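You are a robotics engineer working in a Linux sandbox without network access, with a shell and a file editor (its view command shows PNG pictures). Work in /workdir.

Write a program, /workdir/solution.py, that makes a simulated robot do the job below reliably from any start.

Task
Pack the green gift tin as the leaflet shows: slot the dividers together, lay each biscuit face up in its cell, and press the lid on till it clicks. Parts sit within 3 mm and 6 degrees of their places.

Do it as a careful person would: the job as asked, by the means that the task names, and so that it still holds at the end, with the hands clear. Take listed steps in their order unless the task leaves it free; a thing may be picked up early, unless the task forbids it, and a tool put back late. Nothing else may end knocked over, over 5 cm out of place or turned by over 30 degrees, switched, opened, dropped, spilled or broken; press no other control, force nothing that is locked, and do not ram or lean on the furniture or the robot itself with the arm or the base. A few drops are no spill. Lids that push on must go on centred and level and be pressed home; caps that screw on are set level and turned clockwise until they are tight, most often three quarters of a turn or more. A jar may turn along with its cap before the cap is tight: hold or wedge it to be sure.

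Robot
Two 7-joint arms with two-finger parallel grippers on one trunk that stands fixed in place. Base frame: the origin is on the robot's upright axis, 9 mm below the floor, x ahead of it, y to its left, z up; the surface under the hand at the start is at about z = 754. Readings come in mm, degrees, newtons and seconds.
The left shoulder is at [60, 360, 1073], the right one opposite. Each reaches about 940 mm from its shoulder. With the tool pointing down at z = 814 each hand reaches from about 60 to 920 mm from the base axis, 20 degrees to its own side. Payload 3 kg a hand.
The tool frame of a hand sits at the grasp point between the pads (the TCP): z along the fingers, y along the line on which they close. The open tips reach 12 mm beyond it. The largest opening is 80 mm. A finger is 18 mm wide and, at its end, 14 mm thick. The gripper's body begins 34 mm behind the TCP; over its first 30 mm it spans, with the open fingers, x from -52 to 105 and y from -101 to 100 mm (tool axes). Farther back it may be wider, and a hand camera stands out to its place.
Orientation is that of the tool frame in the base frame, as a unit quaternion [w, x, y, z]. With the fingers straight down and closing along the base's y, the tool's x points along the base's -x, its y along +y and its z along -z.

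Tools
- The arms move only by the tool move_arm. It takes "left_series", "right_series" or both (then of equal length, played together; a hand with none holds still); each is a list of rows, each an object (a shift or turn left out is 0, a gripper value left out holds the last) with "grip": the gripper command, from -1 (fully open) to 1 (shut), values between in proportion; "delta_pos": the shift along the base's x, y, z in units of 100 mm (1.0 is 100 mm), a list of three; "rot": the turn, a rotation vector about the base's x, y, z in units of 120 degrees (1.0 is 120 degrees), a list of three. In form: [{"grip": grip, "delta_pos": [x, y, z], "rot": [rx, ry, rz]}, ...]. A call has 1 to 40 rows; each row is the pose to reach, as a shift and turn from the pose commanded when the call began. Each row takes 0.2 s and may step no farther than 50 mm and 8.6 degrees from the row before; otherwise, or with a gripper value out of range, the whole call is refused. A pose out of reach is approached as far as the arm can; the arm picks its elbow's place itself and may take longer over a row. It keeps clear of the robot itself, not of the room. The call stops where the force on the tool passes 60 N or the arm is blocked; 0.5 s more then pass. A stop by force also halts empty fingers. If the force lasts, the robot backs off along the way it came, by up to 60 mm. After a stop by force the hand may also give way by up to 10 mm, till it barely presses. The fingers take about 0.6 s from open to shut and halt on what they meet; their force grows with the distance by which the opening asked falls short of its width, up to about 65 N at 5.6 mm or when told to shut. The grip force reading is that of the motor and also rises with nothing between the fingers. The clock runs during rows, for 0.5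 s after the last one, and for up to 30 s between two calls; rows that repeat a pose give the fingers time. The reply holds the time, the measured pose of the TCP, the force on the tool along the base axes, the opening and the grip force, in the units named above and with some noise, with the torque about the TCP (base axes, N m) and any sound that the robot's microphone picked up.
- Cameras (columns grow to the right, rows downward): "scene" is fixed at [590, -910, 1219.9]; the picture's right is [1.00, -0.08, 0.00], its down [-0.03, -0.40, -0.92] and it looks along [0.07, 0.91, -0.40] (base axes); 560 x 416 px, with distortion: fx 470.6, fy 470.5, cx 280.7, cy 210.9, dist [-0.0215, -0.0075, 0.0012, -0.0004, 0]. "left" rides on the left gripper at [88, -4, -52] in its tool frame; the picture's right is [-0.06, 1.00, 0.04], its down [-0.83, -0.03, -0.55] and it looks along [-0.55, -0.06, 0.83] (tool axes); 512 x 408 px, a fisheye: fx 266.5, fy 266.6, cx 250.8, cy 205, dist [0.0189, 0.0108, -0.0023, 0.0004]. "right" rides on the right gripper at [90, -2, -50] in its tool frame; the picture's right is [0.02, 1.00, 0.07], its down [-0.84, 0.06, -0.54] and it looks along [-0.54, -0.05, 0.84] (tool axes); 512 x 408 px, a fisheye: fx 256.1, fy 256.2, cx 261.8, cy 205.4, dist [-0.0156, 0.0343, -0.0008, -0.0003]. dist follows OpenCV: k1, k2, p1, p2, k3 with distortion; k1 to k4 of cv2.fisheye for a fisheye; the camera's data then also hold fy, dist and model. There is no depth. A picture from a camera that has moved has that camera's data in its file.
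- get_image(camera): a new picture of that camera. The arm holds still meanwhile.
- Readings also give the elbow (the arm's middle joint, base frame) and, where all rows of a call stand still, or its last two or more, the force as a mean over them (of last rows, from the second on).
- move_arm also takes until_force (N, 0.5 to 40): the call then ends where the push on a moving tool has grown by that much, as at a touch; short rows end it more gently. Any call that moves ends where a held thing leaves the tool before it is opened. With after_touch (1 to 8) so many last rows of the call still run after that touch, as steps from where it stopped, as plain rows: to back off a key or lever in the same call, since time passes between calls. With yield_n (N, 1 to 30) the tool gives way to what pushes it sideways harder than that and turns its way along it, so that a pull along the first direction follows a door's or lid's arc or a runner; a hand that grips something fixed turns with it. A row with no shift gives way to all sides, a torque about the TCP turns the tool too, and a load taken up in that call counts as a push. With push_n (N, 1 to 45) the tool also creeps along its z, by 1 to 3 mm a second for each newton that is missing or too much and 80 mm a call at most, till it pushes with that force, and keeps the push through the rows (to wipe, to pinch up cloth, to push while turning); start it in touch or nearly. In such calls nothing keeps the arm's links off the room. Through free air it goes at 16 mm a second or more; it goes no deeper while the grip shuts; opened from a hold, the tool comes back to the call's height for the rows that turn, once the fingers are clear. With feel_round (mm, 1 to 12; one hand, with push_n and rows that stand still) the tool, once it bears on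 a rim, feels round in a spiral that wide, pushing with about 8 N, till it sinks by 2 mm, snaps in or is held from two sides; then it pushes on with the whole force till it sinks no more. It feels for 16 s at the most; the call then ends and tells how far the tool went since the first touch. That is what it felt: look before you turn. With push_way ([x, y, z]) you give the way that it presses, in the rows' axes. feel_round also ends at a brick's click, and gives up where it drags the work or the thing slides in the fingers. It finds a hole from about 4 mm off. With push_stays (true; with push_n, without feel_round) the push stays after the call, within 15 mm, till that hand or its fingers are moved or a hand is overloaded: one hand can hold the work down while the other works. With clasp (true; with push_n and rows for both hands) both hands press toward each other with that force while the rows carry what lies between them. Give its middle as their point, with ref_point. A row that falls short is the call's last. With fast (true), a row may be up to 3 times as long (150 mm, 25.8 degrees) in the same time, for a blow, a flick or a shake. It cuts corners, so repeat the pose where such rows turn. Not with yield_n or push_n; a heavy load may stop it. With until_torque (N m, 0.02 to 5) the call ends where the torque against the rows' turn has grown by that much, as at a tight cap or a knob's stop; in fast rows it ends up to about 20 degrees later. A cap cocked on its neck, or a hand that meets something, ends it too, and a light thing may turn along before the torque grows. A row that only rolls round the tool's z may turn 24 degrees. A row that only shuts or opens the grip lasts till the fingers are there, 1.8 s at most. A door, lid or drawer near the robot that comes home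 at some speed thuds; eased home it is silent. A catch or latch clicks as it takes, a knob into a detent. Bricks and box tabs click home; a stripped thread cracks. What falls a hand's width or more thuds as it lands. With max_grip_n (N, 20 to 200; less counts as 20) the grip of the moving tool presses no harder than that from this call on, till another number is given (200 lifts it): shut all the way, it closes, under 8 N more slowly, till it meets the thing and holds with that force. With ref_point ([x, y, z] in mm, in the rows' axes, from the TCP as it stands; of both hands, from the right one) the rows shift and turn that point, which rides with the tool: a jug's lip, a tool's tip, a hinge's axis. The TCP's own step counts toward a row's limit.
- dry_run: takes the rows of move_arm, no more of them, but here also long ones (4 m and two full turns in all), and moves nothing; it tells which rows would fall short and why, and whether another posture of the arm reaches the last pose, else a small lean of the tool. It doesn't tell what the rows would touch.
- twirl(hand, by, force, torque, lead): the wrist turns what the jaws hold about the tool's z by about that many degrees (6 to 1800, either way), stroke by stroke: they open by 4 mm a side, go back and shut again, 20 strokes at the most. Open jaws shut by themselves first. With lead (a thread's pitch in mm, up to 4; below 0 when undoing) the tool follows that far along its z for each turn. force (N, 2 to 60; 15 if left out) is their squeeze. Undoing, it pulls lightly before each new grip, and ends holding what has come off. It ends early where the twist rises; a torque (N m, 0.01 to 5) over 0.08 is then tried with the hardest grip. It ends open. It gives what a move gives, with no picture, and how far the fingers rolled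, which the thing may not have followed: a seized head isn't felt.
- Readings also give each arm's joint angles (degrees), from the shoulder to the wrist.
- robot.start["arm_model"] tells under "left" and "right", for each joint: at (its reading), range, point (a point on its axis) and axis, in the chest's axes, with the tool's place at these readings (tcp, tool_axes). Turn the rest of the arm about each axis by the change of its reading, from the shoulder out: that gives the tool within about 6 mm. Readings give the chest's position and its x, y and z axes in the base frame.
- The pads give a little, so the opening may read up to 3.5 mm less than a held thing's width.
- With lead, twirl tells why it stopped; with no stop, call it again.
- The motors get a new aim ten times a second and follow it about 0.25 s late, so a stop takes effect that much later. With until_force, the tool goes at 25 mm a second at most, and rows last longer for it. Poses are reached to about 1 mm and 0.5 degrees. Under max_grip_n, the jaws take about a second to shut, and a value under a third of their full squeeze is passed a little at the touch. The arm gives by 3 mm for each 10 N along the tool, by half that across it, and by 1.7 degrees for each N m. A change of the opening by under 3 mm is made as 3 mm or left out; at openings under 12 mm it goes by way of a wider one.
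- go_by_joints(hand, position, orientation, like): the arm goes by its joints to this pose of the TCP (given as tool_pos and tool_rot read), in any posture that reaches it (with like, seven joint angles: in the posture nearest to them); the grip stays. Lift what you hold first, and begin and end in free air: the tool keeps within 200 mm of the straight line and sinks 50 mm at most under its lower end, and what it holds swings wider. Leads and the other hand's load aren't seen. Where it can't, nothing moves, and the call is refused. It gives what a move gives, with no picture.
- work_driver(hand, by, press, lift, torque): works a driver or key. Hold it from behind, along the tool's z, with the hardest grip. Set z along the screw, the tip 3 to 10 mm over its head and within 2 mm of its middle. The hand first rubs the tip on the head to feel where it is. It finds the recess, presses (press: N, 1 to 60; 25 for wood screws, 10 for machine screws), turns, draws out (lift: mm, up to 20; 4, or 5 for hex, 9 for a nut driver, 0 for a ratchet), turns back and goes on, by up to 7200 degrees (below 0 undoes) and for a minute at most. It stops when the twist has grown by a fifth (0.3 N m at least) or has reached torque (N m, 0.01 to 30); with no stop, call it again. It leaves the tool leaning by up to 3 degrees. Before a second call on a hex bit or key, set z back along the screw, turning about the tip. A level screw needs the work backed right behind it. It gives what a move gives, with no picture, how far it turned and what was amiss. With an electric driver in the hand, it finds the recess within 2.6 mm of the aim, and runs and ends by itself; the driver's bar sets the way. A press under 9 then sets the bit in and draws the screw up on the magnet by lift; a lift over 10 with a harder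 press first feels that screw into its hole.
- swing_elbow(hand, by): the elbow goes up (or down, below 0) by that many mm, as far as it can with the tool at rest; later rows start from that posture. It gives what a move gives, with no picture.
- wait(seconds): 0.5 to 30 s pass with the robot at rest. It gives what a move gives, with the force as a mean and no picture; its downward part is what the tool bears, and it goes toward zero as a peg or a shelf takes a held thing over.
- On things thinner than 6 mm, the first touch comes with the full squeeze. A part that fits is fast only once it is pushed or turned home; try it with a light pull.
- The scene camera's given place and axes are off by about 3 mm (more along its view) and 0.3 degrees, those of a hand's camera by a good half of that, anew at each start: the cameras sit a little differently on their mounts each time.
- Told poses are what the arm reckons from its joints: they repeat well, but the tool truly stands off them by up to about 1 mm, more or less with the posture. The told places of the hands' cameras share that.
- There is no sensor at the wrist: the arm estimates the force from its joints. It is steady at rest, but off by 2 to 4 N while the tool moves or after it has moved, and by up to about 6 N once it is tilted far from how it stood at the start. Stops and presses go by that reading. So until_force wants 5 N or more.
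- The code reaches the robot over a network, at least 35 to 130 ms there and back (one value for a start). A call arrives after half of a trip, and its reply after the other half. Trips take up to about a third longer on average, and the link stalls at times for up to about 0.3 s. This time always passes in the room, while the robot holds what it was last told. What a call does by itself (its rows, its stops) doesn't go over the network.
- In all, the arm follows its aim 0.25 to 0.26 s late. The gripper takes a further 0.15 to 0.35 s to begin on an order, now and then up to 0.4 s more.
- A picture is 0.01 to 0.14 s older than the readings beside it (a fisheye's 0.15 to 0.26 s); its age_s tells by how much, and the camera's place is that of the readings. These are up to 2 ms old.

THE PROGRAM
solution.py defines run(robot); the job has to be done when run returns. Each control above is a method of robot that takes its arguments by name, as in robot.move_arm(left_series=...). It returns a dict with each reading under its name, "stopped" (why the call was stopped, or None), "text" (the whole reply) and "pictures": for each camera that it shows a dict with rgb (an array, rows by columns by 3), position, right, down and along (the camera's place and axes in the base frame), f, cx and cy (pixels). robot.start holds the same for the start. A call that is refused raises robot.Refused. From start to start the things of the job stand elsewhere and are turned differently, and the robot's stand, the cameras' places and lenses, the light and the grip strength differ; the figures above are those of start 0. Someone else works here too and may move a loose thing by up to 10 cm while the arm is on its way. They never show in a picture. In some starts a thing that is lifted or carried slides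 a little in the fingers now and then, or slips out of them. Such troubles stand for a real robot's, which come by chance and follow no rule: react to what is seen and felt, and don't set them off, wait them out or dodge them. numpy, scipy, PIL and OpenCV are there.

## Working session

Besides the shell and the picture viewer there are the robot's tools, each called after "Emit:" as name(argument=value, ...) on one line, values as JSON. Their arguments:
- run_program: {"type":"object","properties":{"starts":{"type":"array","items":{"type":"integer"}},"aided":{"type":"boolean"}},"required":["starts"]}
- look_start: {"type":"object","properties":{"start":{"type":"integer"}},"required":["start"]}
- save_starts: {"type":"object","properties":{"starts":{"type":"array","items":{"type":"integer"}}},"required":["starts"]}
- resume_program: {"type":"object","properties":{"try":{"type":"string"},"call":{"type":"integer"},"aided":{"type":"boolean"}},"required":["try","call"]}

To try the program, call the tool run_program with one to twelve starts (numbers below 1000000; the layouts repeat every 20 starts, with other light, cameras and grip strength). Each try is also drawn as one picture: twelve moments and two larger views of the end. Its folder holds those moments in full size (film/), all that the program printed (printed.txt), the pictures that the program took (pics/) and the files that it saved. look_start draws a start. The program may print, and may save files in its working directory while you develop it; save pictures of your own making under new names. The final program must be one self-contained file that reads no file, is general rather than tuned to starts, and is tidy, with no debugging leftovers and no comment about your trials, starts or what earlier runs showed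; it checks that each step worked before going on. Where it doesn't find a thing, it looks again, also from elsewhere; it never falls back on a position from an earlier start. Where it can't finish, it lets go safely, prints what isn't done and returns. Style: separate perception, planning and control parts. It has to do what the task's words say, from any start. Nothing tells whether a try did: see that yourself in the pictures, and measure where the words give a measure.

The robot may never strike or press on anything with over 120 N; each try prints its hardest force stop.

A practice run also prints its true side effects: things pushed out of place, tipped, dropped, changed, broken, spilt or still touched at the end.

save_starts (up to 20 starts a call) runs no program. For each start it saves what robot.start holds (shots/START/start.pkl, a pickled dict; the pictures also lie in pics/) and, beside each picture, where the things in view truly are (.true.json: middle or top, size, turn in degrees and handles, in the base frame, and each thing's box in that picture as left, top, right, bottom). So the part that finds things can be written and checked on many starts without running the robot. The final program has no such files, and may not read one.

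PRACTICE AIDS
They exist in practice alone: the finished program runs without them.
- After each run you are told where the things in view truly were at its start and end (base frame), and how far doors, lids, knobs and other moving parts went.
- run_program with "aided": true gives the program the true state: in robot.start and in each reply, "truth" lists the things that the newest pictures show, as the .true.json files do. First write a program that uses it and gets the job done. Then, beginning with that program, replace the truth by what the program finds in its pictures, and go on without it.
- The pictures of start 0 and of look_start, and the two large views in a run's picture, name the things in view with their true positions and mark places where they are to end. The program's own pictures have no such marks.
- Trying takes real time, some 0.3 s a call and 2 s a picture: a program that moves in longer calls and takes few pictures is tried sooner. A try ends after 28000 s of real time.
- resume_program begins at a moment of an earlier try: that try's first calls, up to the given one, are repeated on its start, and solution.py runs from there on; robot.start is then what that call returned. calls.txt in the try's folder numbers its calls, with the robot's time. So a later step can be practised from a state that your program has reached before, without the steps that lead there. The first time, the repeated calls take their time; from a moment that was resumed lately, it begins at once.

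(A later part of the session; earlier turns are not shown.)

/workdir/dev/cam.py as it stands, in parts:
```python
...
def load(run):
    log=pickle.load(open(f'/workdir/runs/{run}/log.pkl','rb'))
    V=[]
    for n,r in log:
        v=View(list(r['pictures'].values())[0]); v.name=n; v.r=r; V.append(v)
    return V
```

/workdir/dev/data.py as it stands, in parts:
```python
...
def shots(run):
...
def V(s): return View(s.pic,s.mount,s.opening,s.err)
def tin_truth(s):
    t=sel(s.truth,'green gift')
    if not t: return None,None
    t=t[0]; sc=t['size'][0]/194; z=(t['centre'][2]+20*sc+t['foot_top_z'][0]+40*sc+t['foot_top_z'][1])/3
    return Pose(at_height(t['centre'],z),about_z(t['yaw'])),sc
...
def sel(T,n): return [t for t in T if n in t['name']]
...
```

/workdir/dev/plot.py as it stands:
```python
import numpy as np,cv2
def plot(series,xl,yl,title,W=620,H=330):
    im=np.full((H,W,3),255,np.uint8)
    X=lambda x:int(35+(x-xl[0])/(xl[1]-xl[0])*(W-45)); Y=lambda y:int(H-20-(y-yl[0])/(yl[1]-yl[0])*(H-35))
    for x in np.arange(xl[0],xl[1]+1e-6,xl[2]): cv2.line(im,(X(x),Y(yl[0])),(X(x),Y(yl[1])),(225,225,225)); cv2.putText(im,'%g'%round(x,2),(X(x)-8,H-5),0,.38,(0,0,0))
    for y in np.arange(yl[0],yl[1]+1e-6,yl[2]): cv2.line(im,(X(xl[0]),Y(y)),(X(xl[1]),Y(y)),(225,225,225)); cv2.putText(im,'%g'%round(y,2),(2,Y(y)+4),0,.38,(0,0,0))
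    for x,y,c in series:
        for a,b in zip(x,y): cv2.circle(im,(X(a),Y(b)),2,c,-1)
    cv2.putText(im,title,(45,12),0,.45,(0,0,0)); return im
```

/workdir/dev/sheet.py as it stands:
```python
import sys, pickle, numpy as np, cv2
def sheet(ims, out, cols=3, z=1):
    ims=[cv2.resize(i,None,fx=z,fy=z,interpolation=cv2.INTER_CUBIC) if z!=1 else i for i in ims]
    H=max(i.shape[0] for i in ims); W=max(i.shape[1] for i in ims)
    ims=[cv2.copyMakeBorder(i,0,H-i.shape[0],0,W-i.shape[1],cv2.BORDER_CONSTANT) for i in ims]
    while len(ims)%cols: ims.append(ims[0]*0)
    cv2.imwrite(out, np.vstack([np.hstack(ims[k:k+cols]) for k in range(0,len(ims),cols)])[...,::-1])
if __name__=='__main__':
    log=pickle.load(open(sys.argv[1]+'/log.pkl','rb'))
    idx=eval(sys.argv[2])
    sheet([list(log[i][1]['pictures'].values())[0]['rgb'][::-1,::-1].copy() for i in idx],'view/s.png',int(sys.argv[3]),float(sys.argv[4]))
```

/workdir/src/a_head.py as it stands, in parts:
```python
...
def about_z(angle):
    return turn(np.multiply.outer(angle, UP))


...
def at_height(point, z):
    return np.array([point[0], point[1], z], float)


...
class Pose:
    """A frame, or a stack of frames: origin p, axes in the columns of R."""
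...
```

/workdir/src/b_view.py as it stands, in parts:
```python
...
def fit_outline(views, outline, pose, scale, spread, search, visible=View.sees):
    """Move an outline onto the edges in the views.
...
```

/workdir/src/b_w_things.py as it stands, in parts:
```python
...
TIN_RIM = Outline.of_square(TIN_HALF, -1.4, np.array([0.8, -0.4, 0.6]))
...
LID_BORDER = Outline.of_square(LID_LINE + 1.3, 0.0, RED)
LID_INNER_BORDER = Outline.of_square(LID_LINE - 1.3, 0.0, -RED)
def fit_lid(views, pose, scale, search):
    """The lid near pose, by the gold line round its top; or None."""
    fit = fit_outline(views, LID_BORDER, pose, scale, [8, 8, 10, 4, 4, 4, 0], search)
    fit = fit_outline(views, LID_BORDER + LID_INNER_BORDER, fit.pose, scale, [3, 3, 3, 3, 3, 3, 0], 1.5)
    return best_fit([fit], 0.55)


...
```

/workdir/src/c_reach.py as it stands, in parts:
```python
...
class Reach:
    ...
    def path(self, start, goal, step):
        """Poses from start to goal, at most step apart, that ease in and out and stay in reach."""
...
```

Emit:
run_program(starts=[200,212,204,219,109,112,217,314,203,218], aided=true)

```text
start 200: the program ran to its end; ended at 66 s after 35 calls; force stops 0; side effects: none; picture: runs/039_start200/film.png
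truly, at the start (base frame, mm): green gift tin middle [783.0, 23.0, 774.0], turned -88.0 degrees; card divider middle [614.0, 252.0, 775.0], turned 103.0 degrees; card divider middle [646.0, 259.0, 775.0], turned 103.0 degrees; card divider middle [679.0, 267.0, 775.0], turned 103.0 degrees; card divider middle [711.0, 274.0, 775.0], turned 103.0 degrees; chocolate sandwich biscuit middle [641.0, -197.0, 766.0], turned 61.0 degrees; chocolate sandwich biscuit middle [638.0, -264.0, 766.0], turned -69.0 degrees; chocolate sandwich biscuit middle [714.0, -372.0, 766.0], turned 116.0 degrees; chocolate sandwich biscuit middle [813.0, -310.0, 766.0], turned 54.0 degrees; apricot sandwich biscuit middle [634.0, -359.0, 766.0], turned 69.0 degrees; apricot sandwich biscuit middle [723.0, -189.0, 766.0], turned 69.0 degrees; apricot sandwich biscuit middle [701.0, -294.0, 766.0], turned -163.0 degrees; apricot sandwich biscuit middle [826.0, -386.0, 766.0], turned -161.0 degrees; raspberry sandwich biscuit middle [816.0, -182.0, 766.0], turned -39.0 degrees; gift tin lid middle [844.0, 407.0, 783.0], turned 151.0 degrees; divider board middle [768.0, 288.0, 761.0], turned -77.0 degrees
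truly, at the end (base frame, mm): green gift tin middle [783.0, 23.0, 774.0], turned -88.0 degrees; card divider middle [614.0, 252.0, 775.0], turned 103.0 degrees; card divider middle [646.0, 259.0, 775.0], turned 103.0 degrees; card divider middle [679.0, 267.0, 775.0], turned 103.0 degrees; card divider middle [711.0, 274.0, 775.0], turned 103.0 degrees; chocolate sandwich biscuit middle [641.0, -197.0, 766.0], turned 61.0 degrees; chocolate sandwich biscuit middle [638.0, -264.0, 766.0], turned -69.0 degrees; chocolate sandwich biscuit middle [714.0, -372.0, 766.0], turned 116.0 degrees; chocolate sandwich biscuit middle [813.0, -310.0, 766.0], turned 54.0 degrees; apricot sandwich biscuit middle [634.0, -359.0, 766.0], turned 69.0 degrees; apricot sandwich biscuit middle [723.0, -189.0, 766.0], turned 69.0 degrees; apricot sandwich biscuit middle [701.0, -294.0, 766.0], turned -163.0 degrees; apricot sandwich biscuit middle [826.0, -386.0, 766.0], turned -161.0 degrees; raspberry sandwich biscuit middle [816.0, -182.0, 766.0], turned -39.0 degrees; gift tin lid middle [844.0, 407.0, 783.0], turned 151.0 degrees; divider board middle [768.0, 288.0, 761.0], turned -77.0 degrees

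start 212: the program ran to its end; ended at 56 s after 35 calls; force stops 0; side effects: none; picture: runs/039_start212/film.png
truly, at the start (base frame, mm): green gift tin middle [698.0, 232.0, 756.0], turned -101.0 degrees; card divider middle [441.0, 521.0, 757.0], turned 88.0 degrees; card divider middle [472.0, 519.0, 757.0], turned 88.0 degrees; card divider middle [504.0, 518.0, 757.0], turned 88.0 degrees; card divider middle [535.0, 517.0, 757.0], turned 88.0 degrees; chocolate sandwich biscuit middle [594.0, -53.0, 748.0], turned -111.0 degrees; chocolate sandwich biscuit middle [564.0, -153.0, 748.0], turned 99.0 degrees; chocolate sandwich biscuit middle [668.0, -226.0, 748.0], turned 59.0 degrees; chocolate sandwich biscuit middle [762.0, -121.0, 748.0], turned -16.0 degrees; apricot sandwich biscuit middle [597.0, -198.0, 748.0], turned 151.0 degrees; apricot sandwich biscuit middle [740.0, -38.0, 748.0], turned 77.0 degrees; apricot sandwich biscuit middle [679.0, -152.0, 748.0], turned 173.0 degrees; apricot sandwich biscuit middle [744.0, -209.0, 748.0], turned -156.0 degrees; raspberry sandwich biscuit middle [653.0, -61.0, 748.0], turned 80.0 degrees; gift tin lid middle [660.0, 513.0, 767.0], turned 88.0 degrees; small baking tray middle [669.0, -128.0, 743.0], turned -89.0 degrees
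truly, at the end (base frame, mm): green gift tin middle [698.0, 232.0, 756.0], turned -101.0 degrees; card divider middle [441.0, 521.0, 757.0], turned 88.0 degrees; card divider middle [472.0, 519.0, 757.0], turned 88.0 degrees; card divider middle [504.0, 518.0, 757.0], turned 88.0 degrees; card divider middle [535.0, 517.0, 757.0], turned 88.0 degrees; chocolate sandwich biscuit middle [594.0, -53.0, 748.0], turned -111.0 degrees; chocolate sandwich biscuit middle [564.0, -153.0, 748.0], turned 99.0 degrees; chocolate sandwich biscuit middle [668.0, -226.0, 748.0], turned 59.0 degrees; chocolate sandwich biscuit middle [762.0, -121.0, 748.0], turned -16.0 degrees; apricot sandwich biscuit middle [597.0, -198.0, 748.0], turned 151.0 degrees; apricot sandwich biscuit middle [740.0, -38.0, 748.0], turned 77.0 degrees; apricot sandwich biscuit middle [679.0, -152.0, 748.0], turned 173.0 degrees; apricot sandwich biscuit middle [744.0, -209.0, 748.0], turned -156.0 degrees; raspberry sandwich biscuit middle [653.0, -61.0, 748.0], turned 80.0 degrees; gift tin lid middle [660.0, 513.0, 767.0], turned 88.0 degrees; divider board middle [591.0, 515.0, 743.0], turned -92.0 degrees

start 204: the program ran to its end; ended at 60 s after 35 calls; force stops 0; side effects: none; picture: runs/039_start204/film.png
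truly, at the start (base frame, mm): green gift tin middle [758.0, 178.0, 762.0], turned 26.0 degrees; card divider middle [568.0, 475.0, 763.0], turned 94.0 degrees; card divider middle [602.0, 478.0, 763.0], turned 94.0 degrees; card divider middle [637.0, 480.0, 763.0], turned 94.0 degrees; card divider middle [671.0, 483.0, 763.0], turned 94.0 degrees; chocolate sandwich biscuit middle [666.0, -89.0, 753.0], turned 24.0 degrees; chocolate sandwich biscuit middle [715.0, -136.0, 753.0], turned -87.0 degrees; chocolate sandwich biscuit middle [810.0, -191.0, 753.0], turned -66.0 degrees; chocolate sandwich biscuit middle [864.0, -110.0, 753.0], turned 16.0 degrees; apricot sandwich biscuit middle [707.0, -229.0, 753.0], turned -150.0 degrees; apricot sandwich biscuit middle [846.0, 9.0, 753.0], turned 87.0 degrees; apricot sandwich biscuit middle [790.0, -105.0, 753.0], turned -54.0 degrees; apricot sandwich biscuit middle [910.0, -157.0, 753.0], turned 3.0 degrees; raspberry sandwich biscuit middle [744.0, -64.0, 753.0], turned 116.0 degrees; gift tin lid middle [819.0, 586.0, 773.0], turned -7.0 degrees; small baking tray middle [784.0, -125.0, 747.0], turned -69.0 degrees
truly, at the end (base frame, mm): green gift tin middle [758.0, 178.0, 762.0], turned 26.0 degrees; card divider middle [568.0, 475.0, 763.0], turned 94.0 degrees; card divider middle [602.0, 478.0, 763.0], turned 94.0 degrees; card divider middle [637.0, 480.0, 763.0], turned 94.0 degrees; card divider middle [671.0, 483.0, 763.0], turned 94.0 degrees; chocolate sandwich biscuit middle [666.0, -89.0, 753.0], turned 24.0 degrees; chocolate sandwich biscuit middle [715.0, -136.0, 753.0], turned -87.0 degrees; chocolate sandwich biscuit middle [810.0, -191.0, 753.0], turned -66.0 degrees; chocolate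 sandwich biscuit middle [864.0, -110.0, 753.0], turned 16.0 degrees; apricot sandwich biscuit middle [707.0, -229.0, 753.0], turned -150.0 degrees; apricot sandwich biscuit middle [846.0, 9.0, 753.0], turned 87.0 degrees; apricot sandwich biscuit middle [790.0, -105.0, 753.0], turned -54.0 degrees; apricot sandwich biscuit middle [910.0, -157.0, 753.0], turned 3.0 degrees; raspberry sandwich biscuit middle [744.0, -64.0, 753.0], turned 116.0 degrees; gift tin lid middle [819.0, 586.0, 773.0], turned -7.0 degrees; divider board middle [733.0, 488.0, 749.0], turned -86.0 degrees

start 219: the program ran to its end; ended at 63 s after 35 calls; force stops 0; side effects: none; picture: runs/039_start219/film.png
truly, at the start (base frame, mm): green gift tin middle [738.0, -37.0, 758.0], turned 85.0 degrees; card divider middle [518.0, 186.0, 759.0], turned 96.0 degrees; card divider middle [549.0, 189.0, 759.0], turned 96.0 degrees; card divider middle [581.0, 192.0, 759.0], turned 96.0 degrees; card divider middle [612.0, 195.0, 759.0], turned 96.0 degrees; chocolate sandwich biscuit middle [600.0, -275.0, 751.0], turned -176.0 degrees; chocolate sandwich biscuit middle [559.0, -350.0, 751.0], turned 36.0 degrees; chocolate sandwich biscuit middle [650.0, -452.0, 751.0], turned -168.0 degrees; chocolate sandwich biscuit middle [719.0, -382.0, 751.0], turned -85.0 degrees; apricot sandwich biscuit middle [562.0, -443.0, 750.0], turned 126.0 degrees; apricot sandwich biscuit middle [692.0, -299.0, 750.0], turned 154.0 degrees; apricot sandwich biscuit middle [641.0, -371.0, 750.0], turned 130.0 degrees; apricot sandwich biscuit middle [730.0, -491.0, 750.0], turned 56.0 degrees; raspberry sandwich biscuit middle [762.0, -300.0, 750.0], turned 41.0 degrees; gift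 tin lid middle [756.0, 274.0, 769.0], turned -48.0 degrees; small baking tray middle [665.0, -382.0, 745.0], turned -98.0 degrees
truly, at the end (base frame, mm): green gift tin middle [738.0, -37.0, 758.0], turned 85.0 degrees; card divider middle [518.0, 186.0, 759.0], turned 96.0 degrees; card divider middle [549.0, 189.0, 759.0], turned 96.0 degrees; card divider middle [581.0, 192.0, 759.0], turned 96.0 degrees; card divider middle [612.0, 195.0, 759.0], turned 96.0 degrees; chocolate sandwich biscuit middle [600.0, -275.0, 751.0], turned -176.0 degrees; chocolate sandwich biscuit middle [559.0, -350.0, 751.0], turned 36.0 degrees; chocolate sandwich biscuit middle [650.0, -452.0, 751.0], turned -168.0 degrees; chocolate sandwich biscuit middle [719.0, -382.0, 751.0], turned -85.0 degrees; apricot sandwich biscuit middle [562.0, -443.0, 750.0], turned 126.0 degrees; apricot sandwich biscuit middle [692.0, -299.0, 750.0], turned 154.0 degrees; apricot sandwich biscuit middle [641.0, -371.0, 750.0], turned 130.0 degrees; apricot sandwich biscuit middle [730.0, -491.0, 750.0], turned 56.0 degrees; raspberry sandwich biscuit middle [762.0, -300.0, 750.0], turned 41.0 degrees; gift tin lid middle [756.0, 274.0, 769.0], turned -48.0 degrees; divider board middle [669.0, 200.0, 746.0], turned -84.0 degrees

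start 109: the program ran to its end; ended at 56 s after 35 calls; force stops 0; side effects: none; picture: runs/039_start109/film.png
truly, at the start (base frame, mm): green gift tin middle [718.0, 81.0, 773.0], turned 120.0 degrees; card divider middle [452.0, 329.0, 774.0], turned -80.0 degrees; card divider middle [482.0, 334.0, 774.0], turned 100.0 degrees; card divider middle [513.0, 339.0, 774.0], turned 100.0 degrees; card divider middle [543.0, 344.0, 774.0], turned 100.0 degrees; chocolate sandwich biscuit middle [679.0, -233.0, 766.0], turned 41.0 degrees; chocolate sandwich biscuit middle [653.0, -173.0, 766.0], turned 152.0 degrees; chocolate sandwich biscuit middle [751.0, -316.0, 766.0], turned -68.0 degrees; chocolate sandwich biscuit middle [735.0, -228.0, 766.0], turned -70.0 degrees; apricot sandwich biscuit middle [551.0, -228.0, 765.0], turned 25.0 degrees; apricot sandwich biscuit middle [562.0, -342.0, 765.0], turned -43.0 degrees; apricot sandwich biscuit middle [764.0, -149.0, 765.0], turned -4.0 degrees; apricot sandwich biscuit middle [564.0, -168.0, 765.0], turned 36.0 degrees; raspberry sandwich biscuit middle [640.0, -316.0, 765.0], turned -117.0 degrees; gift tin lid middle [660.0, 359.0, 784.0], turned -172.0 degrees; small baking tray middle [662.0, -240.0, 760.0], turned -96.0 degrees
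truly, at the end (base frame, mm): green gift tin middle [718.0, 81.0, 773.0], turned 120.0 degrees; card divider middle [452.0, 329.0, 774.0], turned -80.0 degrees; card divider middle [482.0, 334.0, 774.0], turned 100.0 degrees; card divider middle [513.0, 339.0, 774.0], turned 100.0 degrees; card divider middle [543.0, 344.0, 774.0], turned 100.0 degrees; chocolate sandwich biscuit middle [679.0, -233.0, 766.0], turned 41.0 degrees; chocolate sandwich biscuit middle [653.0, -173.0, 766.0], turned 152.0 degrees; chocolate sandwich biscuit middle [751.0, -316.0, 766.0], turned -68.0 degrees; chocolate sandwich biscuit middle [735.0, -228.0, 766.0], turned -70.0 degrees; apricot sandwich biscuit middle [551.0, -228.0, 765.0], turned 25.0 degrees; apricot sandwich biscuit middle [562.0, -342.0, 765.0], turned -43.0 degrees; apricot sandwich biscuit middle [764.0, -149.0, 765.0], turned -4.0 degrees; apricot sandwich biscuit middle [564.0, -168.0, 765.0], turned 36.0 degrees; raspberry sandwich biscuit middle [640.0, -316.0, 765.0], turned -117.0 degrees; gift tin lid middle [660.0, 359.0, 784.0], turned -172.0 degrees; divider board middle [597.0, 354.0, 761.0], turned -80.0 degrees

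start 112: the program ran to its end; ended at 55 s after 35 calls; force stops 0; side effects: none; picture: runs/039_start112/film.png
truly, at the start (base frame, mm): green gift tin middle [698.0, 232.0, 756.0], turned -101.0 degrees; card divider middle [441.0, 521.0, 757.0], turned 88.0 degrees; card divider middle [472.0, 519.0, 757.0], turned 88.0 degrees; card divider middle [504.0, 518.0, 757.0], turned 88.0 degrees; card divider middle [535.0, 517.0, 757.0], turned 88.0 degrees; chocolate sandwich biscuit middle [594.0, -53.0, 748.0], turned -111.0 degrees; chocolate sandwich biscuit middle [564.0, -153.0, 748.0], turned 99.0 degrees; chocolate sandwich biscuit middle [668.0, -226.0, 748.0], turned 59.0 degrees; chocolate sandwich biscuit middle [762.0, -121.0, 748.0], turned -16.0 degrees; apricot sandwich biscuit middle [597.0, -198.0, 748.0], turned 151.0 degrees; apricot sandwich biscuit middle [740.0, -38.0, 748.0], turned 77.0 degrees; apricot sandwich biscuit middle [679.0, -152.0, 748.0], turned 173.0 degrees; apricot sandwich biscuit middle [744.0, -209.0, 748.0], turned -156.0 degrees; raspberry sandwich biscuit middle [653.0, -61.0, 748.0], turned 80.0 degrees; gift tin lid middle [660.0, 513.0, 767.0], turned 88.0 degrees; small baking tray middle [669.0, -128.0, 743.0], turned -89.0 degrees
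truly, at the end (base frame, mm): green gift tin middle [698.0, 232.0, 756.0], turned -101.0 degrees; card divider middle [441.0, 521.0, 757.0], turned 88.0 degrees; card divider middle [472.0, 519.0, 757.0], turned 88.0 degrees; card divider middle [504.0, 518.0, 757.0], turned 88.0 degrees; card divider middle [535.0, 517.0, 757.0], turned 88.0 degrees; chocolate sandwich biscuit middle [594.0, -53.0, 748.0], turned -111.0 degrees; chocolate sandwich biscuit middle [564.0, -153.0, 748.0], turned 99.0 degrees; chocolate sandwich biscuit middle [668.0, -226.0, 748.0], turned 59.0 degrees; chocolate sandwich biscuit middle [762.0, -121.0, 748.0], turned -16.0 degrees; apricot sandwich biscuit middle [597.0, -198.0, 748.0], turned 151.0 degrees; apricot sandwich biscuit middle [740.0, -38.0, 748.0], turned 77.0 degrees; apricot sandwich biscuit middle [679.0, -152.0, 748.0], turned 173.0 degrees; apricot sandwich biscuit middle [744.0, -209.0, 748.0], turned -156.0 degrees; raspberry sandwich biscuit middle [653.0, -61.0, 748.0], turned 80.0 degrees; gift tin lid middle [660.0, 513.0, 767.0], turned 88.0 degrees; divider board middle [591.0, 515.0, 743.0], turned -92.0 degrees

start 217: the program ran to its end; ended at 54 s after 35 calls; force stops 0; side effects: none; picture: runs/039_start217/film.png
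truly, at the start (base frame, mm): green gift tin middle [714.0, 161.0, 772.0], turned -89.0 degrees; card divider middle [466.0, 421.0, 773.0], turned 87.0 degrees; card divider middle [498.0, 420.0, 773.0], turned 87.0 degrees; card divider middle [531.0, 418.0, 773.0], turned 88.0 degrees; card divider middle [563.0, 417.0, 773.0], turned 87.0 degrees; chocolate sandwich biscuit middle [707.0, -111.0, 765.0], turned 13.0 degrees; chocolate sandwich biscuit middle [528.0, -127.0, 765.0], turned -137.0 degrees; chocolate sandwich biscuit middle [638.0, -241.0, 765.0], turned -73.0 degrees; chocolate sandwich biscuit middle [712.0, -198.0, 765.0], turned -60.0 degrees; apricot sandwich biscuit middle [541.0, -221.0, 764.0], turned -25.0 degrees; apricot sandwich biscuit middle [629.0, -68.0, 764.0], turned 179.0 degrees; apricot sandwich biscuit middle [615.0, -140.0, 764.0], turned 22.0 degrees; apricot sandwich biscuit middle [704.0, -45.0, 764.0], turned -56.0 degrees; raspberry sandwich biscuit middle [528.0, -39.0, 764.0], turned -14.0 degrees; gift tin lid middle [717.0, 480.0, 783.0], turned 117.0 degrees; divider board middle [622.0, 415.0, 759.0], turned -93.0 degrees
truly, at the end (base frame, mm): green gift tin middle [714.0, 161.0, 772.0], turned -89.0 degrees; card divider middle [466.0, 421.0, 773.0], turned 87.0 degrees; card divider middle [498.0, 420.0, 773.0], turned 87.0 degrees; card divider middle [531.0, 418.0, 773.0], turned 88.0 degrees; card divider middle [563.0, 417.0, 773.0], turned 87.0 degrees; chocolate sandwich biscuit middle [707.0, -111.0, 765.0], turned 13.0 degrees; chocolate sandwich biscuit middle [528.0, -127.0, 765.0], turned -137.0 degrees; chocolate sandwich biscuit middle [638.0, -241.0, 765.0], turned -73.0 degrees; chocolate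 sandwich biscuit middle [712.0, -198.0, 765.0], turned -60.0 degrees; apricot sandwich biscuit middle [541.0, -221.0, 764.0], turned -25.0 degrees; apricot sandwich biscuit middle [629.0, -68.0, 764.0], turned 179.0 degrees; apricot sandwich biscuit middle [615.0, -140.0, 764.0], turned 22.0 degrees; apricot sandwich biscuit middle [704.0, -45.0, 764.0], turned -56.0 degrees; raspberry sandwich biscuit middle [528.0, -39.0, 764.0], turned -14.0 degrees; gift tin lid middle [717.0, 480.0, 783.0], turned 117.0 degrees; divider board middle [622.0, 415.0, 759.0], turned -93.0 degrees

start 314: the program ran to its end; ended at 63 s after 35 calls; force stops 0; side effects: none; picture: runs/039_start314/film.png
truly, at the start (base frame, mm): green gift tin middle [722.0, 47.0, 766.0], turned -93.0 degrees; card divider middle [566.0, 403.0, 767.0], turned 75.0 degrees; card divider middle [600.0, 394.0, 767.0], turned 75.0 degrees; card divider middle [635.0, 385.0, 767.0], turned 75.0 degrees; card divider middle [669.0, 375.0, 767.0], turned 75.0 degrees; chocolate sandwich biscuit middle [562.0, -194.0, 757.0], turned -86.0 degrees; chocolate sandwich biscuit middle [532.0, -348.0, 757.0], turned -177.0 degrees; chocolate sandwich biscuit middle [728.0, -179.0, 757.0], turned -175.0 degrees; chocolate sandwich biscuit middle [618.0, -278.0, 757.0], turned -107.0 degrees; apricot sandwich biscuit middle [591.0, -382.0, 756.0], turned -2.0 degrees; apricot sandwich biscuit middle [639.0, -210.0, 756.0], turned -77.0 degrees; apricot sandwich biscuit middle [521.0, -272.0, 756.0], turned 65.0 degrees; apricot sandwich biscuit middle [696.0, -404.0, 756.0], turned 16.0 degrees; raspberry sandwich biscuit middle [727.0, -290.0, 756.0], turned -9.0 degrees;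 gift tin lid middle [806.0, 338.0, 779.0], turned 75.0 degrees; small baking tray middle [629.0, -283.0, 750.0], turned -98.0 degrees
truly, at the end (base frame, mm): green gift tin middle [722.0, 47.0, 766.0], turned -93.0 degrees; card divider middle [566.0, 403.0, 767.0], turned 75.0 degrees; card divider middle [600.0, 394.0, 767.0], turned 75.0 degrees; card divider middle [635.0, 385.0, 767.0], turned 75.0 degrees; card divider middle [669.0, 375.0, 767.0], turned 75.0 degrees; chocolate sandwich biscuit middle [562.0, -194.0, 757.0], turned -86.0 degrees; chocolate sandwich biscuit middle [532.0, -348.0, 757.0], turned -177.0 degrees; chocolate sandwich biscuit middle [728.0, -179.0, 757.0], turned -175.0 degrees; chocolate sandwich biscuit middle [618.0, -278.0, 757.0], turned -107.0 degrees; apricot sandwich biscuit middle [591.0, -382.0, 756.0], turned -2.0 degrees; apricot sandwich biscuit middle [639.0, -210.0, 756.0], turned -77.0 degrees; apricot sandwich biscuit middle [521.0, -272.0, 756.0], turned 65.0 degrees; apricot sandwich biscuit middle [696.0, -404.0, 756.0], turned 16.0 degrees; raspberry sandwich biscuit middle [727.0, -290.0, 756.0], turned -9.0 degrees; gift tin lid middle [806.0, 338.0, 779.0], turned 75.0 degrees; divider board middle [730.0, 359.0, 752.0], turned -105.0 degrees

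start 203: the program ran to its end; ended at 55 s after 35 calls; force stops 0; side effects: none; picture: runs/039_start203/film.png
truly, at the start (base frame, mm): green gift tin middle [664.0, -46.0, 772.0], turned 29.0 degrees; card divider middle [535.0, 230.0, 773.0], turned 103.0 degrees; card divider middle [567.0, 237.0, 773.0], turned 103.0 degrees; card divider middle [600.0, 244.0, 773.0], turned 103.0 degrees; card divider middle [632.0, 252.0, 773.0], turned 103.0 degrees; chocolate sandwich biscuit middle [564.0, -243.0, 764.0], turned -26.0 degrees; chocolate sandwich biscuit middle [539.0, -307.0, 764.0], turned 117.0 degrees; chocolate sandwich biscuit middle [608.0, -432.0, 764.0], turned 171.0 degrees; chocolate sandwich biscuit middle [678.0, -338.0, 764.0], turned 104.0 degrees; apricot sandwich biscuit middle [497.0, -395.0, 763.0], turned -179.0 degrees; apricot sandwich biscuit middle [643.0, -255.0, 763.0], turned 174.0 degrees; apricot sandwich biscuit middle [604.0, -353.0, 763.0], turned 100.0 degrees; apricot sandwich biscuit middle [679.0, -447.0, 763.0], turned 94.0 degrees; raspberry sandwich biscuit middle [709.0, -282.0, 763.0], turned -153.0 degrees; gift tin lid middle [815.0, 360.0, 780.0], turned -50.0 degrees; small baking tray middle [615.0, -336.0, 758.0], turned -98.0 degrees
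truly, at the end (base frame, mm): green gift tin middle [664.0, -46.0, 772.0], turned 29.0 degrees; card divider middle [535.0, 230.0, 773.0], turned 103.0 degrees; card divider middle [567.0, 237.0, 773.0], turned 103.0 degrees; card divider middle [600.0, 244.0, 773.0], turned 103.0 degrees; card divider middle [632.0, 252.0, 773.0], turned 103.0 degrees; chocolate sandwich biscuit middle [564.0, -243.0, 764.0], turned -26.0 degrees; chocolate sandwich biscuit middle [539.0, -307.0, 764.0], turned 117.0 degrees; chocolate sandwich biscuit middle [608.0, -432.0, 764.0], turned 171.0 degrees; chocolate sandwich biscuit middle [678.0, -338.0, 764.0], turned 104.0 degrees; apricot sandwich biscuit middle [497.0, -395.0, 763.0], turned -179.0 degrees; apricot sandwich biscuit middle [643.0, -255.0, 763.0], turned 174.0 degrees; apricot sandwich biscuit middle [604.0, -353.0, 763.0], turned 100.0 degrees; apricot sandwich biscuit middle [679.0, -447.0, 763.0], turned 94.0 degrees; raspberry sandwich biscuit middle [709.0, -282.0, 763.0], turned -153.0 degrees; gift tin lid middle [815.0, 360.0, 780.0], turned -50.0 degrees; divider board middle [690.0, 265.0, 759.0], turned -77.0 degrees

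start 218: the program ran to its end; ended at 71 s after 36 calls; force stops 0; side effects: none; picture: runs/039_start218/film.png
truly, at the start (base frame, mm): green gift tin middle [747.0, -183.0, 775.0], turned -89.0 degrees; card divider middle [583.0, 196.0, 776.0], turned 75.0 degrees; card divider middle [617.0, 186.0, 776.0], turned 75.0 degrees; card divider middle [651.0, 177.0, 776.0], turned 75.0 degrees; card divider middle [685.0, 168.0, 776.0], turned 75.0 degrees; chocolate sandwich biscuit middle [605.0, -366.0, 767.0], turned -161.0 degrees; chocolate sandwich biscuit middle [758.0, -371.0, 767.0], turned 82.0 degrees; chocolate sandwich biscuit middle [659.0, -539.0, 767.0], turned -169.0 degrees; chocolate sandwich biscuit middle [770.0, -463.0, 767.0], turned -68.0 degrees; apricot sandwich biscuit middle [571.0, -454.0, 766.0], turned 21.0 degrees; apricot sandwich biscuit middle [680.0, -373.0, 766.0], turned -144.0 degrees; apricot sandwich biscuit middle [688.0, -466.0, 766.0], turned 124.0 degrees; apricot sandwich biscuit middle [750.0, -531.0, 766.0], turned 104.0 degrees; raspberry sandwich biscuit middle [584.0, -532.0, 766.0], turned 48.0 degrees; gift tin lid middle [861.0, 212.0, 786.0], turned 48.0 degrees; divider board middle [745.0, 152.0, 761.0], turned -105.0 degrees
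truly, at the end (base frame, mm): green gift tin middle [747.0, -183.0, 775.0], turned -89.0 degrees; card divider middle [583.0, 196.0, 776.0], turned 75.0 degrees; card divider middle [617.0, 186.0, 776.0], turned 75.0 degrees; card divider middle [651.0, 177.0, 776.0], turned 75.0 degrees; card divider middle [685.0, 168.0, 776.0], turned 75.0 degrees; chocolate sandwich biscuit middle [605.0, -366.0, 767.0], turned -161.0 degrees; chocolate sandwich biscuit middle [758.0, -371.0, 767.0], turned 82.0 degrees; chocolate sandwich biscuit middle [659.0, -539.0, 767.0], turned -169.0 degrees; chocolate sandwich biscuit middle [770.0, -463.0, 767.0], turned -68.0 degrees; apricot sandwich biscuit middle [571.0, -454.0, 766.0], turned 21.0 degrees; apricot sandwich biscuit middle [680.0, -373.0, 766.0], turned -144.0 degrees; apricot sandwich biscuit middle [688.0, -466.0, 766.0], turned 124.0 degrees; apricot sandwich biscuit middle [750.0, -531.0, 766.0], turned 104.0 degrees; raspberry sandwich biscuit middle [584.0, -532.0, 766.0], turned 48.0 degrees; gift tin lid middle [861.0, 212.0, 786.0], turned 48.0 degrees; divider board middle [745.0, 152.0, 761.0], turned -105.0 degrees
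```

```bash
cd /workdir && cat > dev/t3.py <<'E'
exec(open('/workdir/dev/data.py').read())
import json
SC={}
for k in range(20):
    T=sum([json.load(open(f)) if isinstance(json.load(open(f)),list) else json.load(open(f)).get('things') for f in glob.glob(f'shots/{k}/pics/*.true.json')],[])
    v=[(sel(T,n)[0]['size'][0],N) for n,N in (('green gift',194),('card',186),('lid',201)) if sel(T,n)]
    lo=max((a-.5)/N for a,N in v); hi=min((a+.5)/N for a,N in v); SC[k]=(lo+hi)/2
    print(k,v,round(lo,4),round(hi,4),sel(T,'biscuit')[0]['size'],[sel(T,n)[0]['size'] for n in('tray','board') if sel(T,n)])
pickle.dump(SC,open('dev/sc.pkl','wb'))
E
python3 dev/t3.py
```

```text
0 [(194.0, 194), (186.0, 186), (201.0, 201)] 0.9975 1.0025 [46.0, 46.0, 16.0] [[310.0, 329.0, 11.0]]
1 [(183.0, 194), (176.0, 186), (190.0, 201)] 0.9435 0.9459 [44.0, 44.0, 15.0] [[227.0, 326.0, 13.0]]
2 [(194.0, 194), (186.0, 186), (201.0, 201)] 0.9975 1.0025 [46.0, 46.0, 16.0] [[269.0, 335.0, 12.0]]
3 [(195.0, 194), (187.0, 186), (203.0, 201)] 1.0075 1.0077 [47.0, 47.0, 16.0] [[275.0, 291.0, 12.0]]
4 [(204.0, 194), (195.0, 186), (211.0, 201)] 1.049 1.0511 [49.0, 49.0, 17.0] [[293.0, 315.0, 12.0]]
5 [(206.0, 194), (197.0, 186), (214.0, 201)] 1.0622 1.0618 [49.0, 49.0, 17.0] [[302.0, 290.0, 11.0]]
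6 [(194.0, 194), (186.0, 186), (201.0, 201)] 0.9975 1.0025 [46.0, 46.0, 16.0] [[240.0, 345.0, 14.0]]
7 [(187.0, 194), (180.0, 186), (194.0, 201)] 0.9651 0.9665 [45.0, 45.0, 15.0] [[313.0, 328.0, 11.0]]
8 [(187.0, 194), (180.0, 186), (194.0, 201)] 0.9651 0.9665 [45.0, 45.0, 15.0] [[284.0, 327.0, 12.0]]
9 [(180.0, 194), (173.0, 186), (187.0, 201)] 0.9279 0.9304 [43.0, 43.0, 15.0] [[288.0, 327.0, 11.0]]
10 [(195.0, 194), (187.0, 186), (202.0, 201)] 1.0027 1.0075 [46.0, 46.0, 16.0] [[241.0, 347.0, 14.0]]
11 [(191.0, 194), (183.0, 186), (198.0, 201)] 0.9826 0.9866 [45.0, 45.0, 16.0] [[276.0, 291.0, 12.0]]
12 [(184.0, 194), (177.0, 186), (191.0, 201)] 0.9489 0.951 [44.0, 44.0, 15.0] [[297.0, 295.0, 12.0]]
13 [(199.0, 194), (191.0, 186), (206.0, 201)] 1.0242 1.0274 [47.0, 47.0, 16.0] [[284.0, 316.0, 12.0]]
14 [(209.0, 194), (200.0, 186), (216.0, 201)] 1.0747 1.0771 [50.0, 50.0, 17.0] [[313.0, 316.0, 11.0]]
15 [(204.0, 194), (195.0, 186), (211.0, 201)] 1.049 1.0511 [48.0, 48.0, 17.0] [[281.0, 328.0, 12.0]]
16 [(182.0, 194), (174.0, 186), (189.0, 201)] 0.9378 0.9382 [43.0, 43.0, 15.0] [[275.0, 329.0, 13.0]]
17 [(192.0, 194), (184.0, 186), (199.0, 201)] 0.9876 0.9919 [46.0, 46.0, 16.0] [[269.0, 304.0, 13.0]]
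18 [(206.0, 194), (197.0, 186), (213.0, 201)] 1.0593 1.0618 [49.0, 49.0, 17.0] [[254.0, 366.0, 15.0]]
19 [(186.0, 194), (179.0, 186), (193.0, 201)] 0.9597 0.9613 [44.0, 44.0, 15.0] [[231.0, 332.0, 13.0]]
```

```bash
cd /workdir && cat > dev/t4.py <<'E'
exec(open('/workdir/dev/data.py').read())
SC=pickle.load(open('dev/sc.pkl','rb')); out=[];Z=[]
for run in sorted(os.path.basename(f) for f in glob.glob('runs/039_*')):
    S=shots(run)[3:]; vs=[V(s) for s in S]; T,_=tin_truth(S[0]); sc=SC[int(run.split('start')[1])%20]
    l=sel(S[8].truth,'lid')[0]; L=Pose(at_height(l['centre'],l['foot_top_z'][0]+12*sc),about_z(l['yaw']))
    row=[];z=[]
    sets=([0,1,2,3],[5,6],[4,5,6],[4,7],[4,5,6,7],range(8))
    for ids in sets:
        f=fit_outline([vs[i] for i in ids],TIN_RIM,T,sc,[5,5,8,0,0,3,4],6.); row.append(100*(f.scale/sc-1)); z.append(f.pose.p[2]-T.p[2])
    for ids in sets:
        v=[vs[8+i] for i in ids]; f=fit_lid(v,L,sc,6.)
        f=fit_outline(v,LID_BORDER+LID_INNER_BORDER,f.pose,sc,[3,3,5,3,3,3,4],2.); row.append(100*(f.scale/sc-1)); z.append(f.pose.p[2]-L.p[2])
    print(run,np.array(row)); out.append(row); Z.append(z)
print(np.mean(out,0)); print(np.std(out,0)); print(np.mean(Z,0)); print(np.std(Z,0))
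E
python3 dev/t4.py
```

```text
039_start109 [ 0.71 -0.35 -0.4   0.47 -0.39  0.09  0.05 -0.39 -0.38 -0.05 -0.37 -0.23]
039_start112 [0.75 0.1  0.09 0.99 0.17 0.34 0.4  0.12 0.1  0.05 0.1  0.29]
039_start200 [-0.98 -0.19 -0.19  0.39 -0.18 -0.54 -0.5  -0.38 -0.48 -0.06 -0.45 -0.4 ]
039_start203 [ 0.27  0.02  0.01 -0.33 -0.01  0.19  0.48  0.1   0.1  -0.28  0.07  0.27]
039_start204 [ 0.33  0.31  0.28  1.46  0.43  0.42  0.56 -0.24 -0.05  0.52  0.    0.57]
039_start212 [ 0.57 -0.03 -0.02  0.23 -0.    0.28  0.47 -0.43 -0.45 -0.22 -0.45  0.06]
039_start217 [-0.01  0.67  0.64  0.17  0.62  0.35  0.2   0.55  0.02 -0.09  0.    0.02]Traceback (most recent call last):
  File "/workdir/dev/t4.py", line 12, in <module>
    f=fit_outline(v,LID_BORDER+LID_INNER_BORDER,f.pose,sc,[3,3,5,3,3,3,4],2.); row.append(100*(f.scale/sc-1)); z.append(f.pose.p[2]-L.p[2])
                                                ^^^^^^
AttributeError: 'NoneType' object has no attribute 'pose'
```

```bash
cd /workdir && sed -i 's/v=\[vs\[8+i\] for i in ids\]; f=fit_lid(v,L,sc,6.)/v=[vs[8+i] for i in ids]; f=fit_lid(vs[8:16],L,sc,6.)/' dev/t4.py && python3 dev/t4.py; cat > dev/t5.py <<'E'
import sys; sys.path.insert(0,'dev')
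exec(open('dev/mine.py').read())
from plot import plot
from sheet import sheet
SC=pickle.load(open('dev/sc.pkl','rb'))
ims=[]
for r in R: r['pe2']=r['pe']+45.5*(SC[r['start']%20]-r['sc'])
for st in (109,112,217,200,212,314,102,209,107):
    S=[r for r in R if r['start']==st and r['cap']==20 and r['pe2']<3.5 and r['run'][:3] not in('036','037','038')]
    ok=[r for r in S if not r['br']]; b=[r for r in S if r['br']]
    ims.append(plot([([r['pe2'] for r in ok],[r['f'] for r in ok],(0,0,255)),([r['pe2'] for r in ok],[10*(r['o1']-r['ask']) for r in ok],(0,160,0)),([r['pe2'] for r in b],[24]*len(b),(255,0,0))],(0,3.5,.5),(0,25,5),f'{st} force(blue) 10*(open-ask) green'))
sheet(ims,'/tmp/a.png',3)
E
python3 dev/t5.py
```

```text
039_start109 [ 0.71 -0.35 -0.4   0.47 -0.39  0.09  0.05 -0.39 -0.38 -0.05 -0.37 -0.23]
039_start112 [0.75 0.1  0.09 0.99 0.17 0.34 0.4  0.12 0.1  0.05 0.1  0.29]
039_start200 [-0.98 -0.19 -0.19  0.39 -0.18 -0.54 -0.5  -0.38 -0.48 -0.06 -0.45 -0.4 ]
039_start203 [ 0.27  0.02  0.01 -0.33 -0.01  0.19  0.47  0.1   0.1  -0.28  0.07  0.27]
039_start204 [ 0.33  0.31  0.28  1.46  0.43  0.42  0.56 -0.24 -0.05  0.58  0.    0.57]
039_start212 [ 0.57 -0.03 -0.02  0.23 -0.    0.28  0.47 -0.43 -0.45 -0.22 -0.45  0.06]
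039_start217 [-0.01  0.67  0.64  0.17  0.62  0.35  0.2   0.05  0.02 -0.09  0.    0.02]
039_start218 [ 0.16 -0.01  0.09 -0.35  0.09  0.09 -0.04  0.4   0.42  0.38  0.41  0.28]
039_start219 [ 0.04 -0.12 -0.14  1.99 -0.01 -0.01  0.04 -0.12 -0.07 -0.05 -0.02 -0.01]
039_start314 [ 0.    0.06  0.01  0.92  0.1  -0.   -0.29  0.28  0.28  0.05  0.27  0.08]
[ 0.18  0.05  0.04  0.59  0.08  0.12  0.13 -0.06 -0.05  0.03 -0.04  0.09]
[0.47 0.27 0.27 0.71 0.27 0.26 0.33 0.28 0.29 0.25 0.28 0.26]
[-0.76 -0.68 -0.68 -1.64 -0.7  -0.7   8.    8.16  8.14  8.    8.13  8.01]
[0.7  0.63 0.61 1.28 0.57 0.45 5.85 5.58 5.58 5.57 5.57 5.73]
```

View /tmp/a.png

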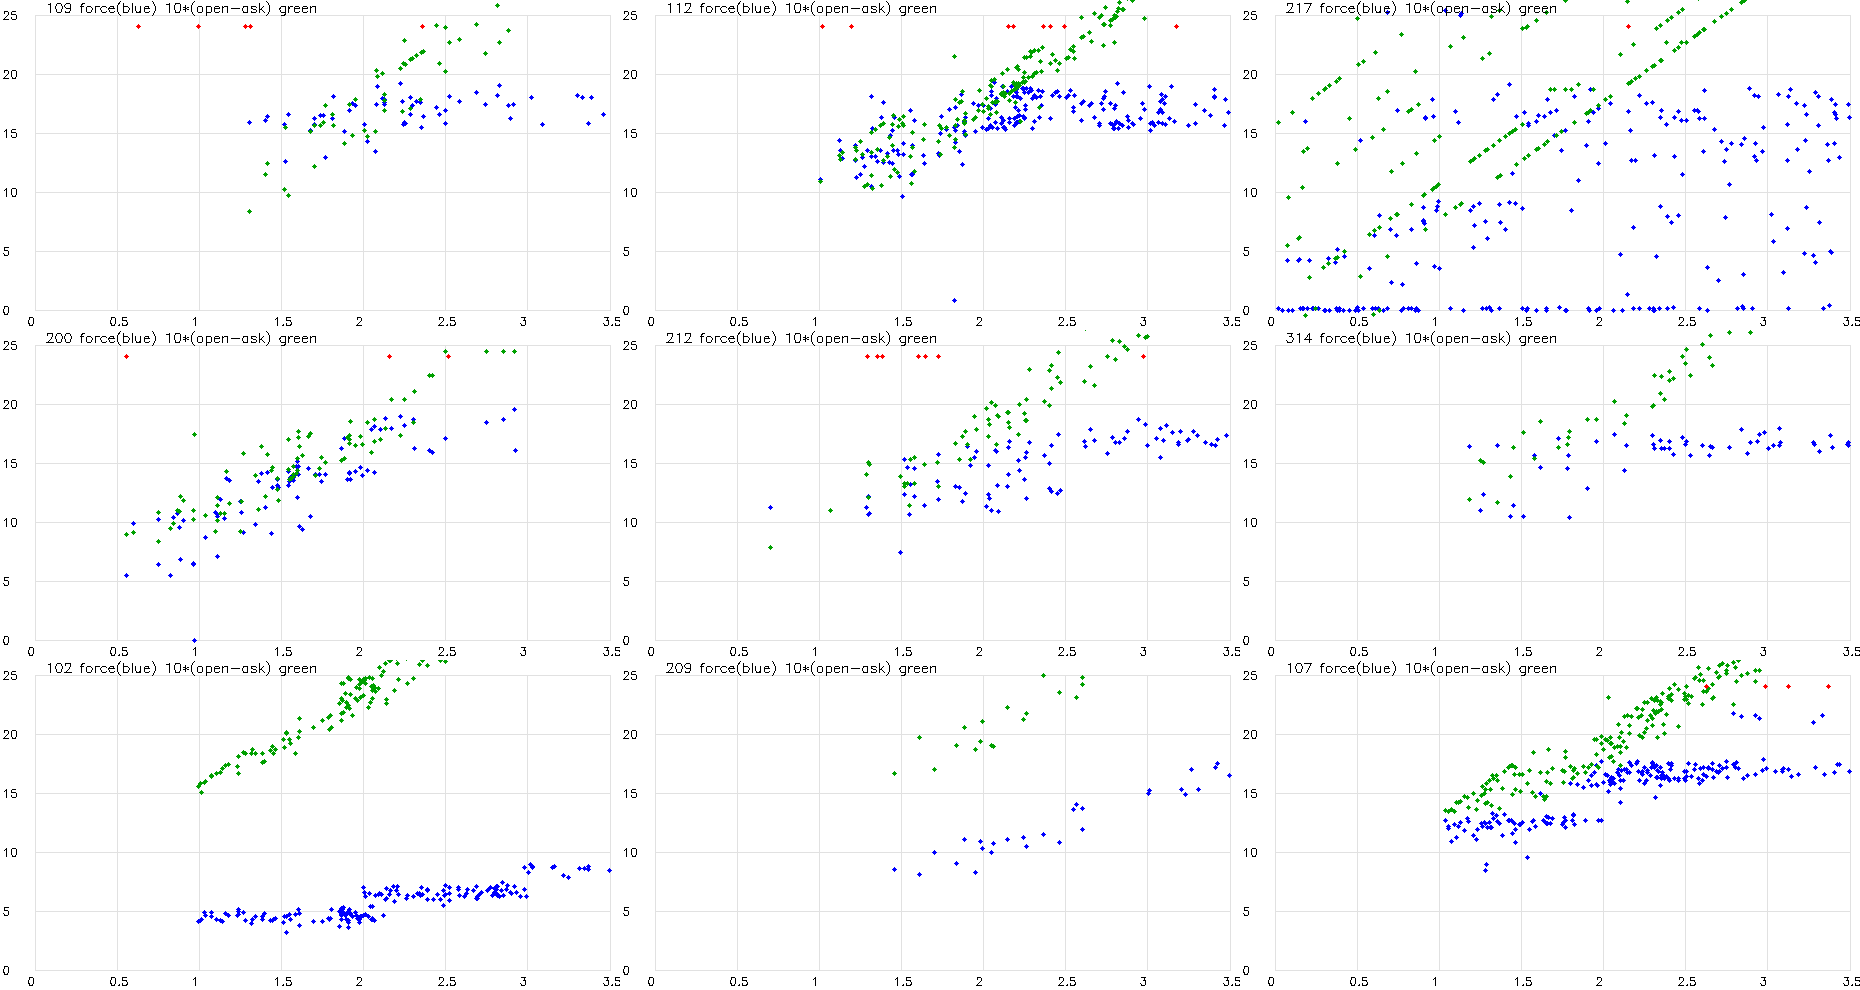

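```bash
cd /workdir && cat > dev/t5.py <<'E'
import sys; sys.path.insert(0,'dev')
exec(open('dev/mine.py').read())
from plot import plot
from sheet import sheet
SC=pickle.load(open('dev/sc.pkl','rb'))
ims=[]
for r in R: r['pe2']=r['pe']+45.5*(SC[r['start']%20]-r['sc'])
for st in (109,112,217,200,212,314,102,209,107):
    S=[r for r in R if r['start']==st and r['cap']==20 and r['pe2']<3.5 and r['run'][:3] not in('036','037','038','028','029','030')]
    w=45.5*SC[st%20]; lo=np.floor(w)-4
    ok=[r for r in S if not r['br']]; b=[r for r in S if r['br']]
    ser=[([r['ask'] for r in ok if a<=r['th']<c],[r['f'] for r in ok if a<=r['th']<c],col) for a,c,col in((0,4,(0,0,255)),(4,9,(0,170,0)),(9,12,(200,0,200)))]
    ims.append(plot(ser+[([r['ask'] for r in b],[21+r['th']/4 for r in b],(255,0,0))],(lo,lo+5,.5),(0,25,5),f'{st} w={w:.2f} force vs ask'))
sheet(ims,'/tmp/a.png',3)
E
python3 dev/t5.py
```

```text
(no output)
```

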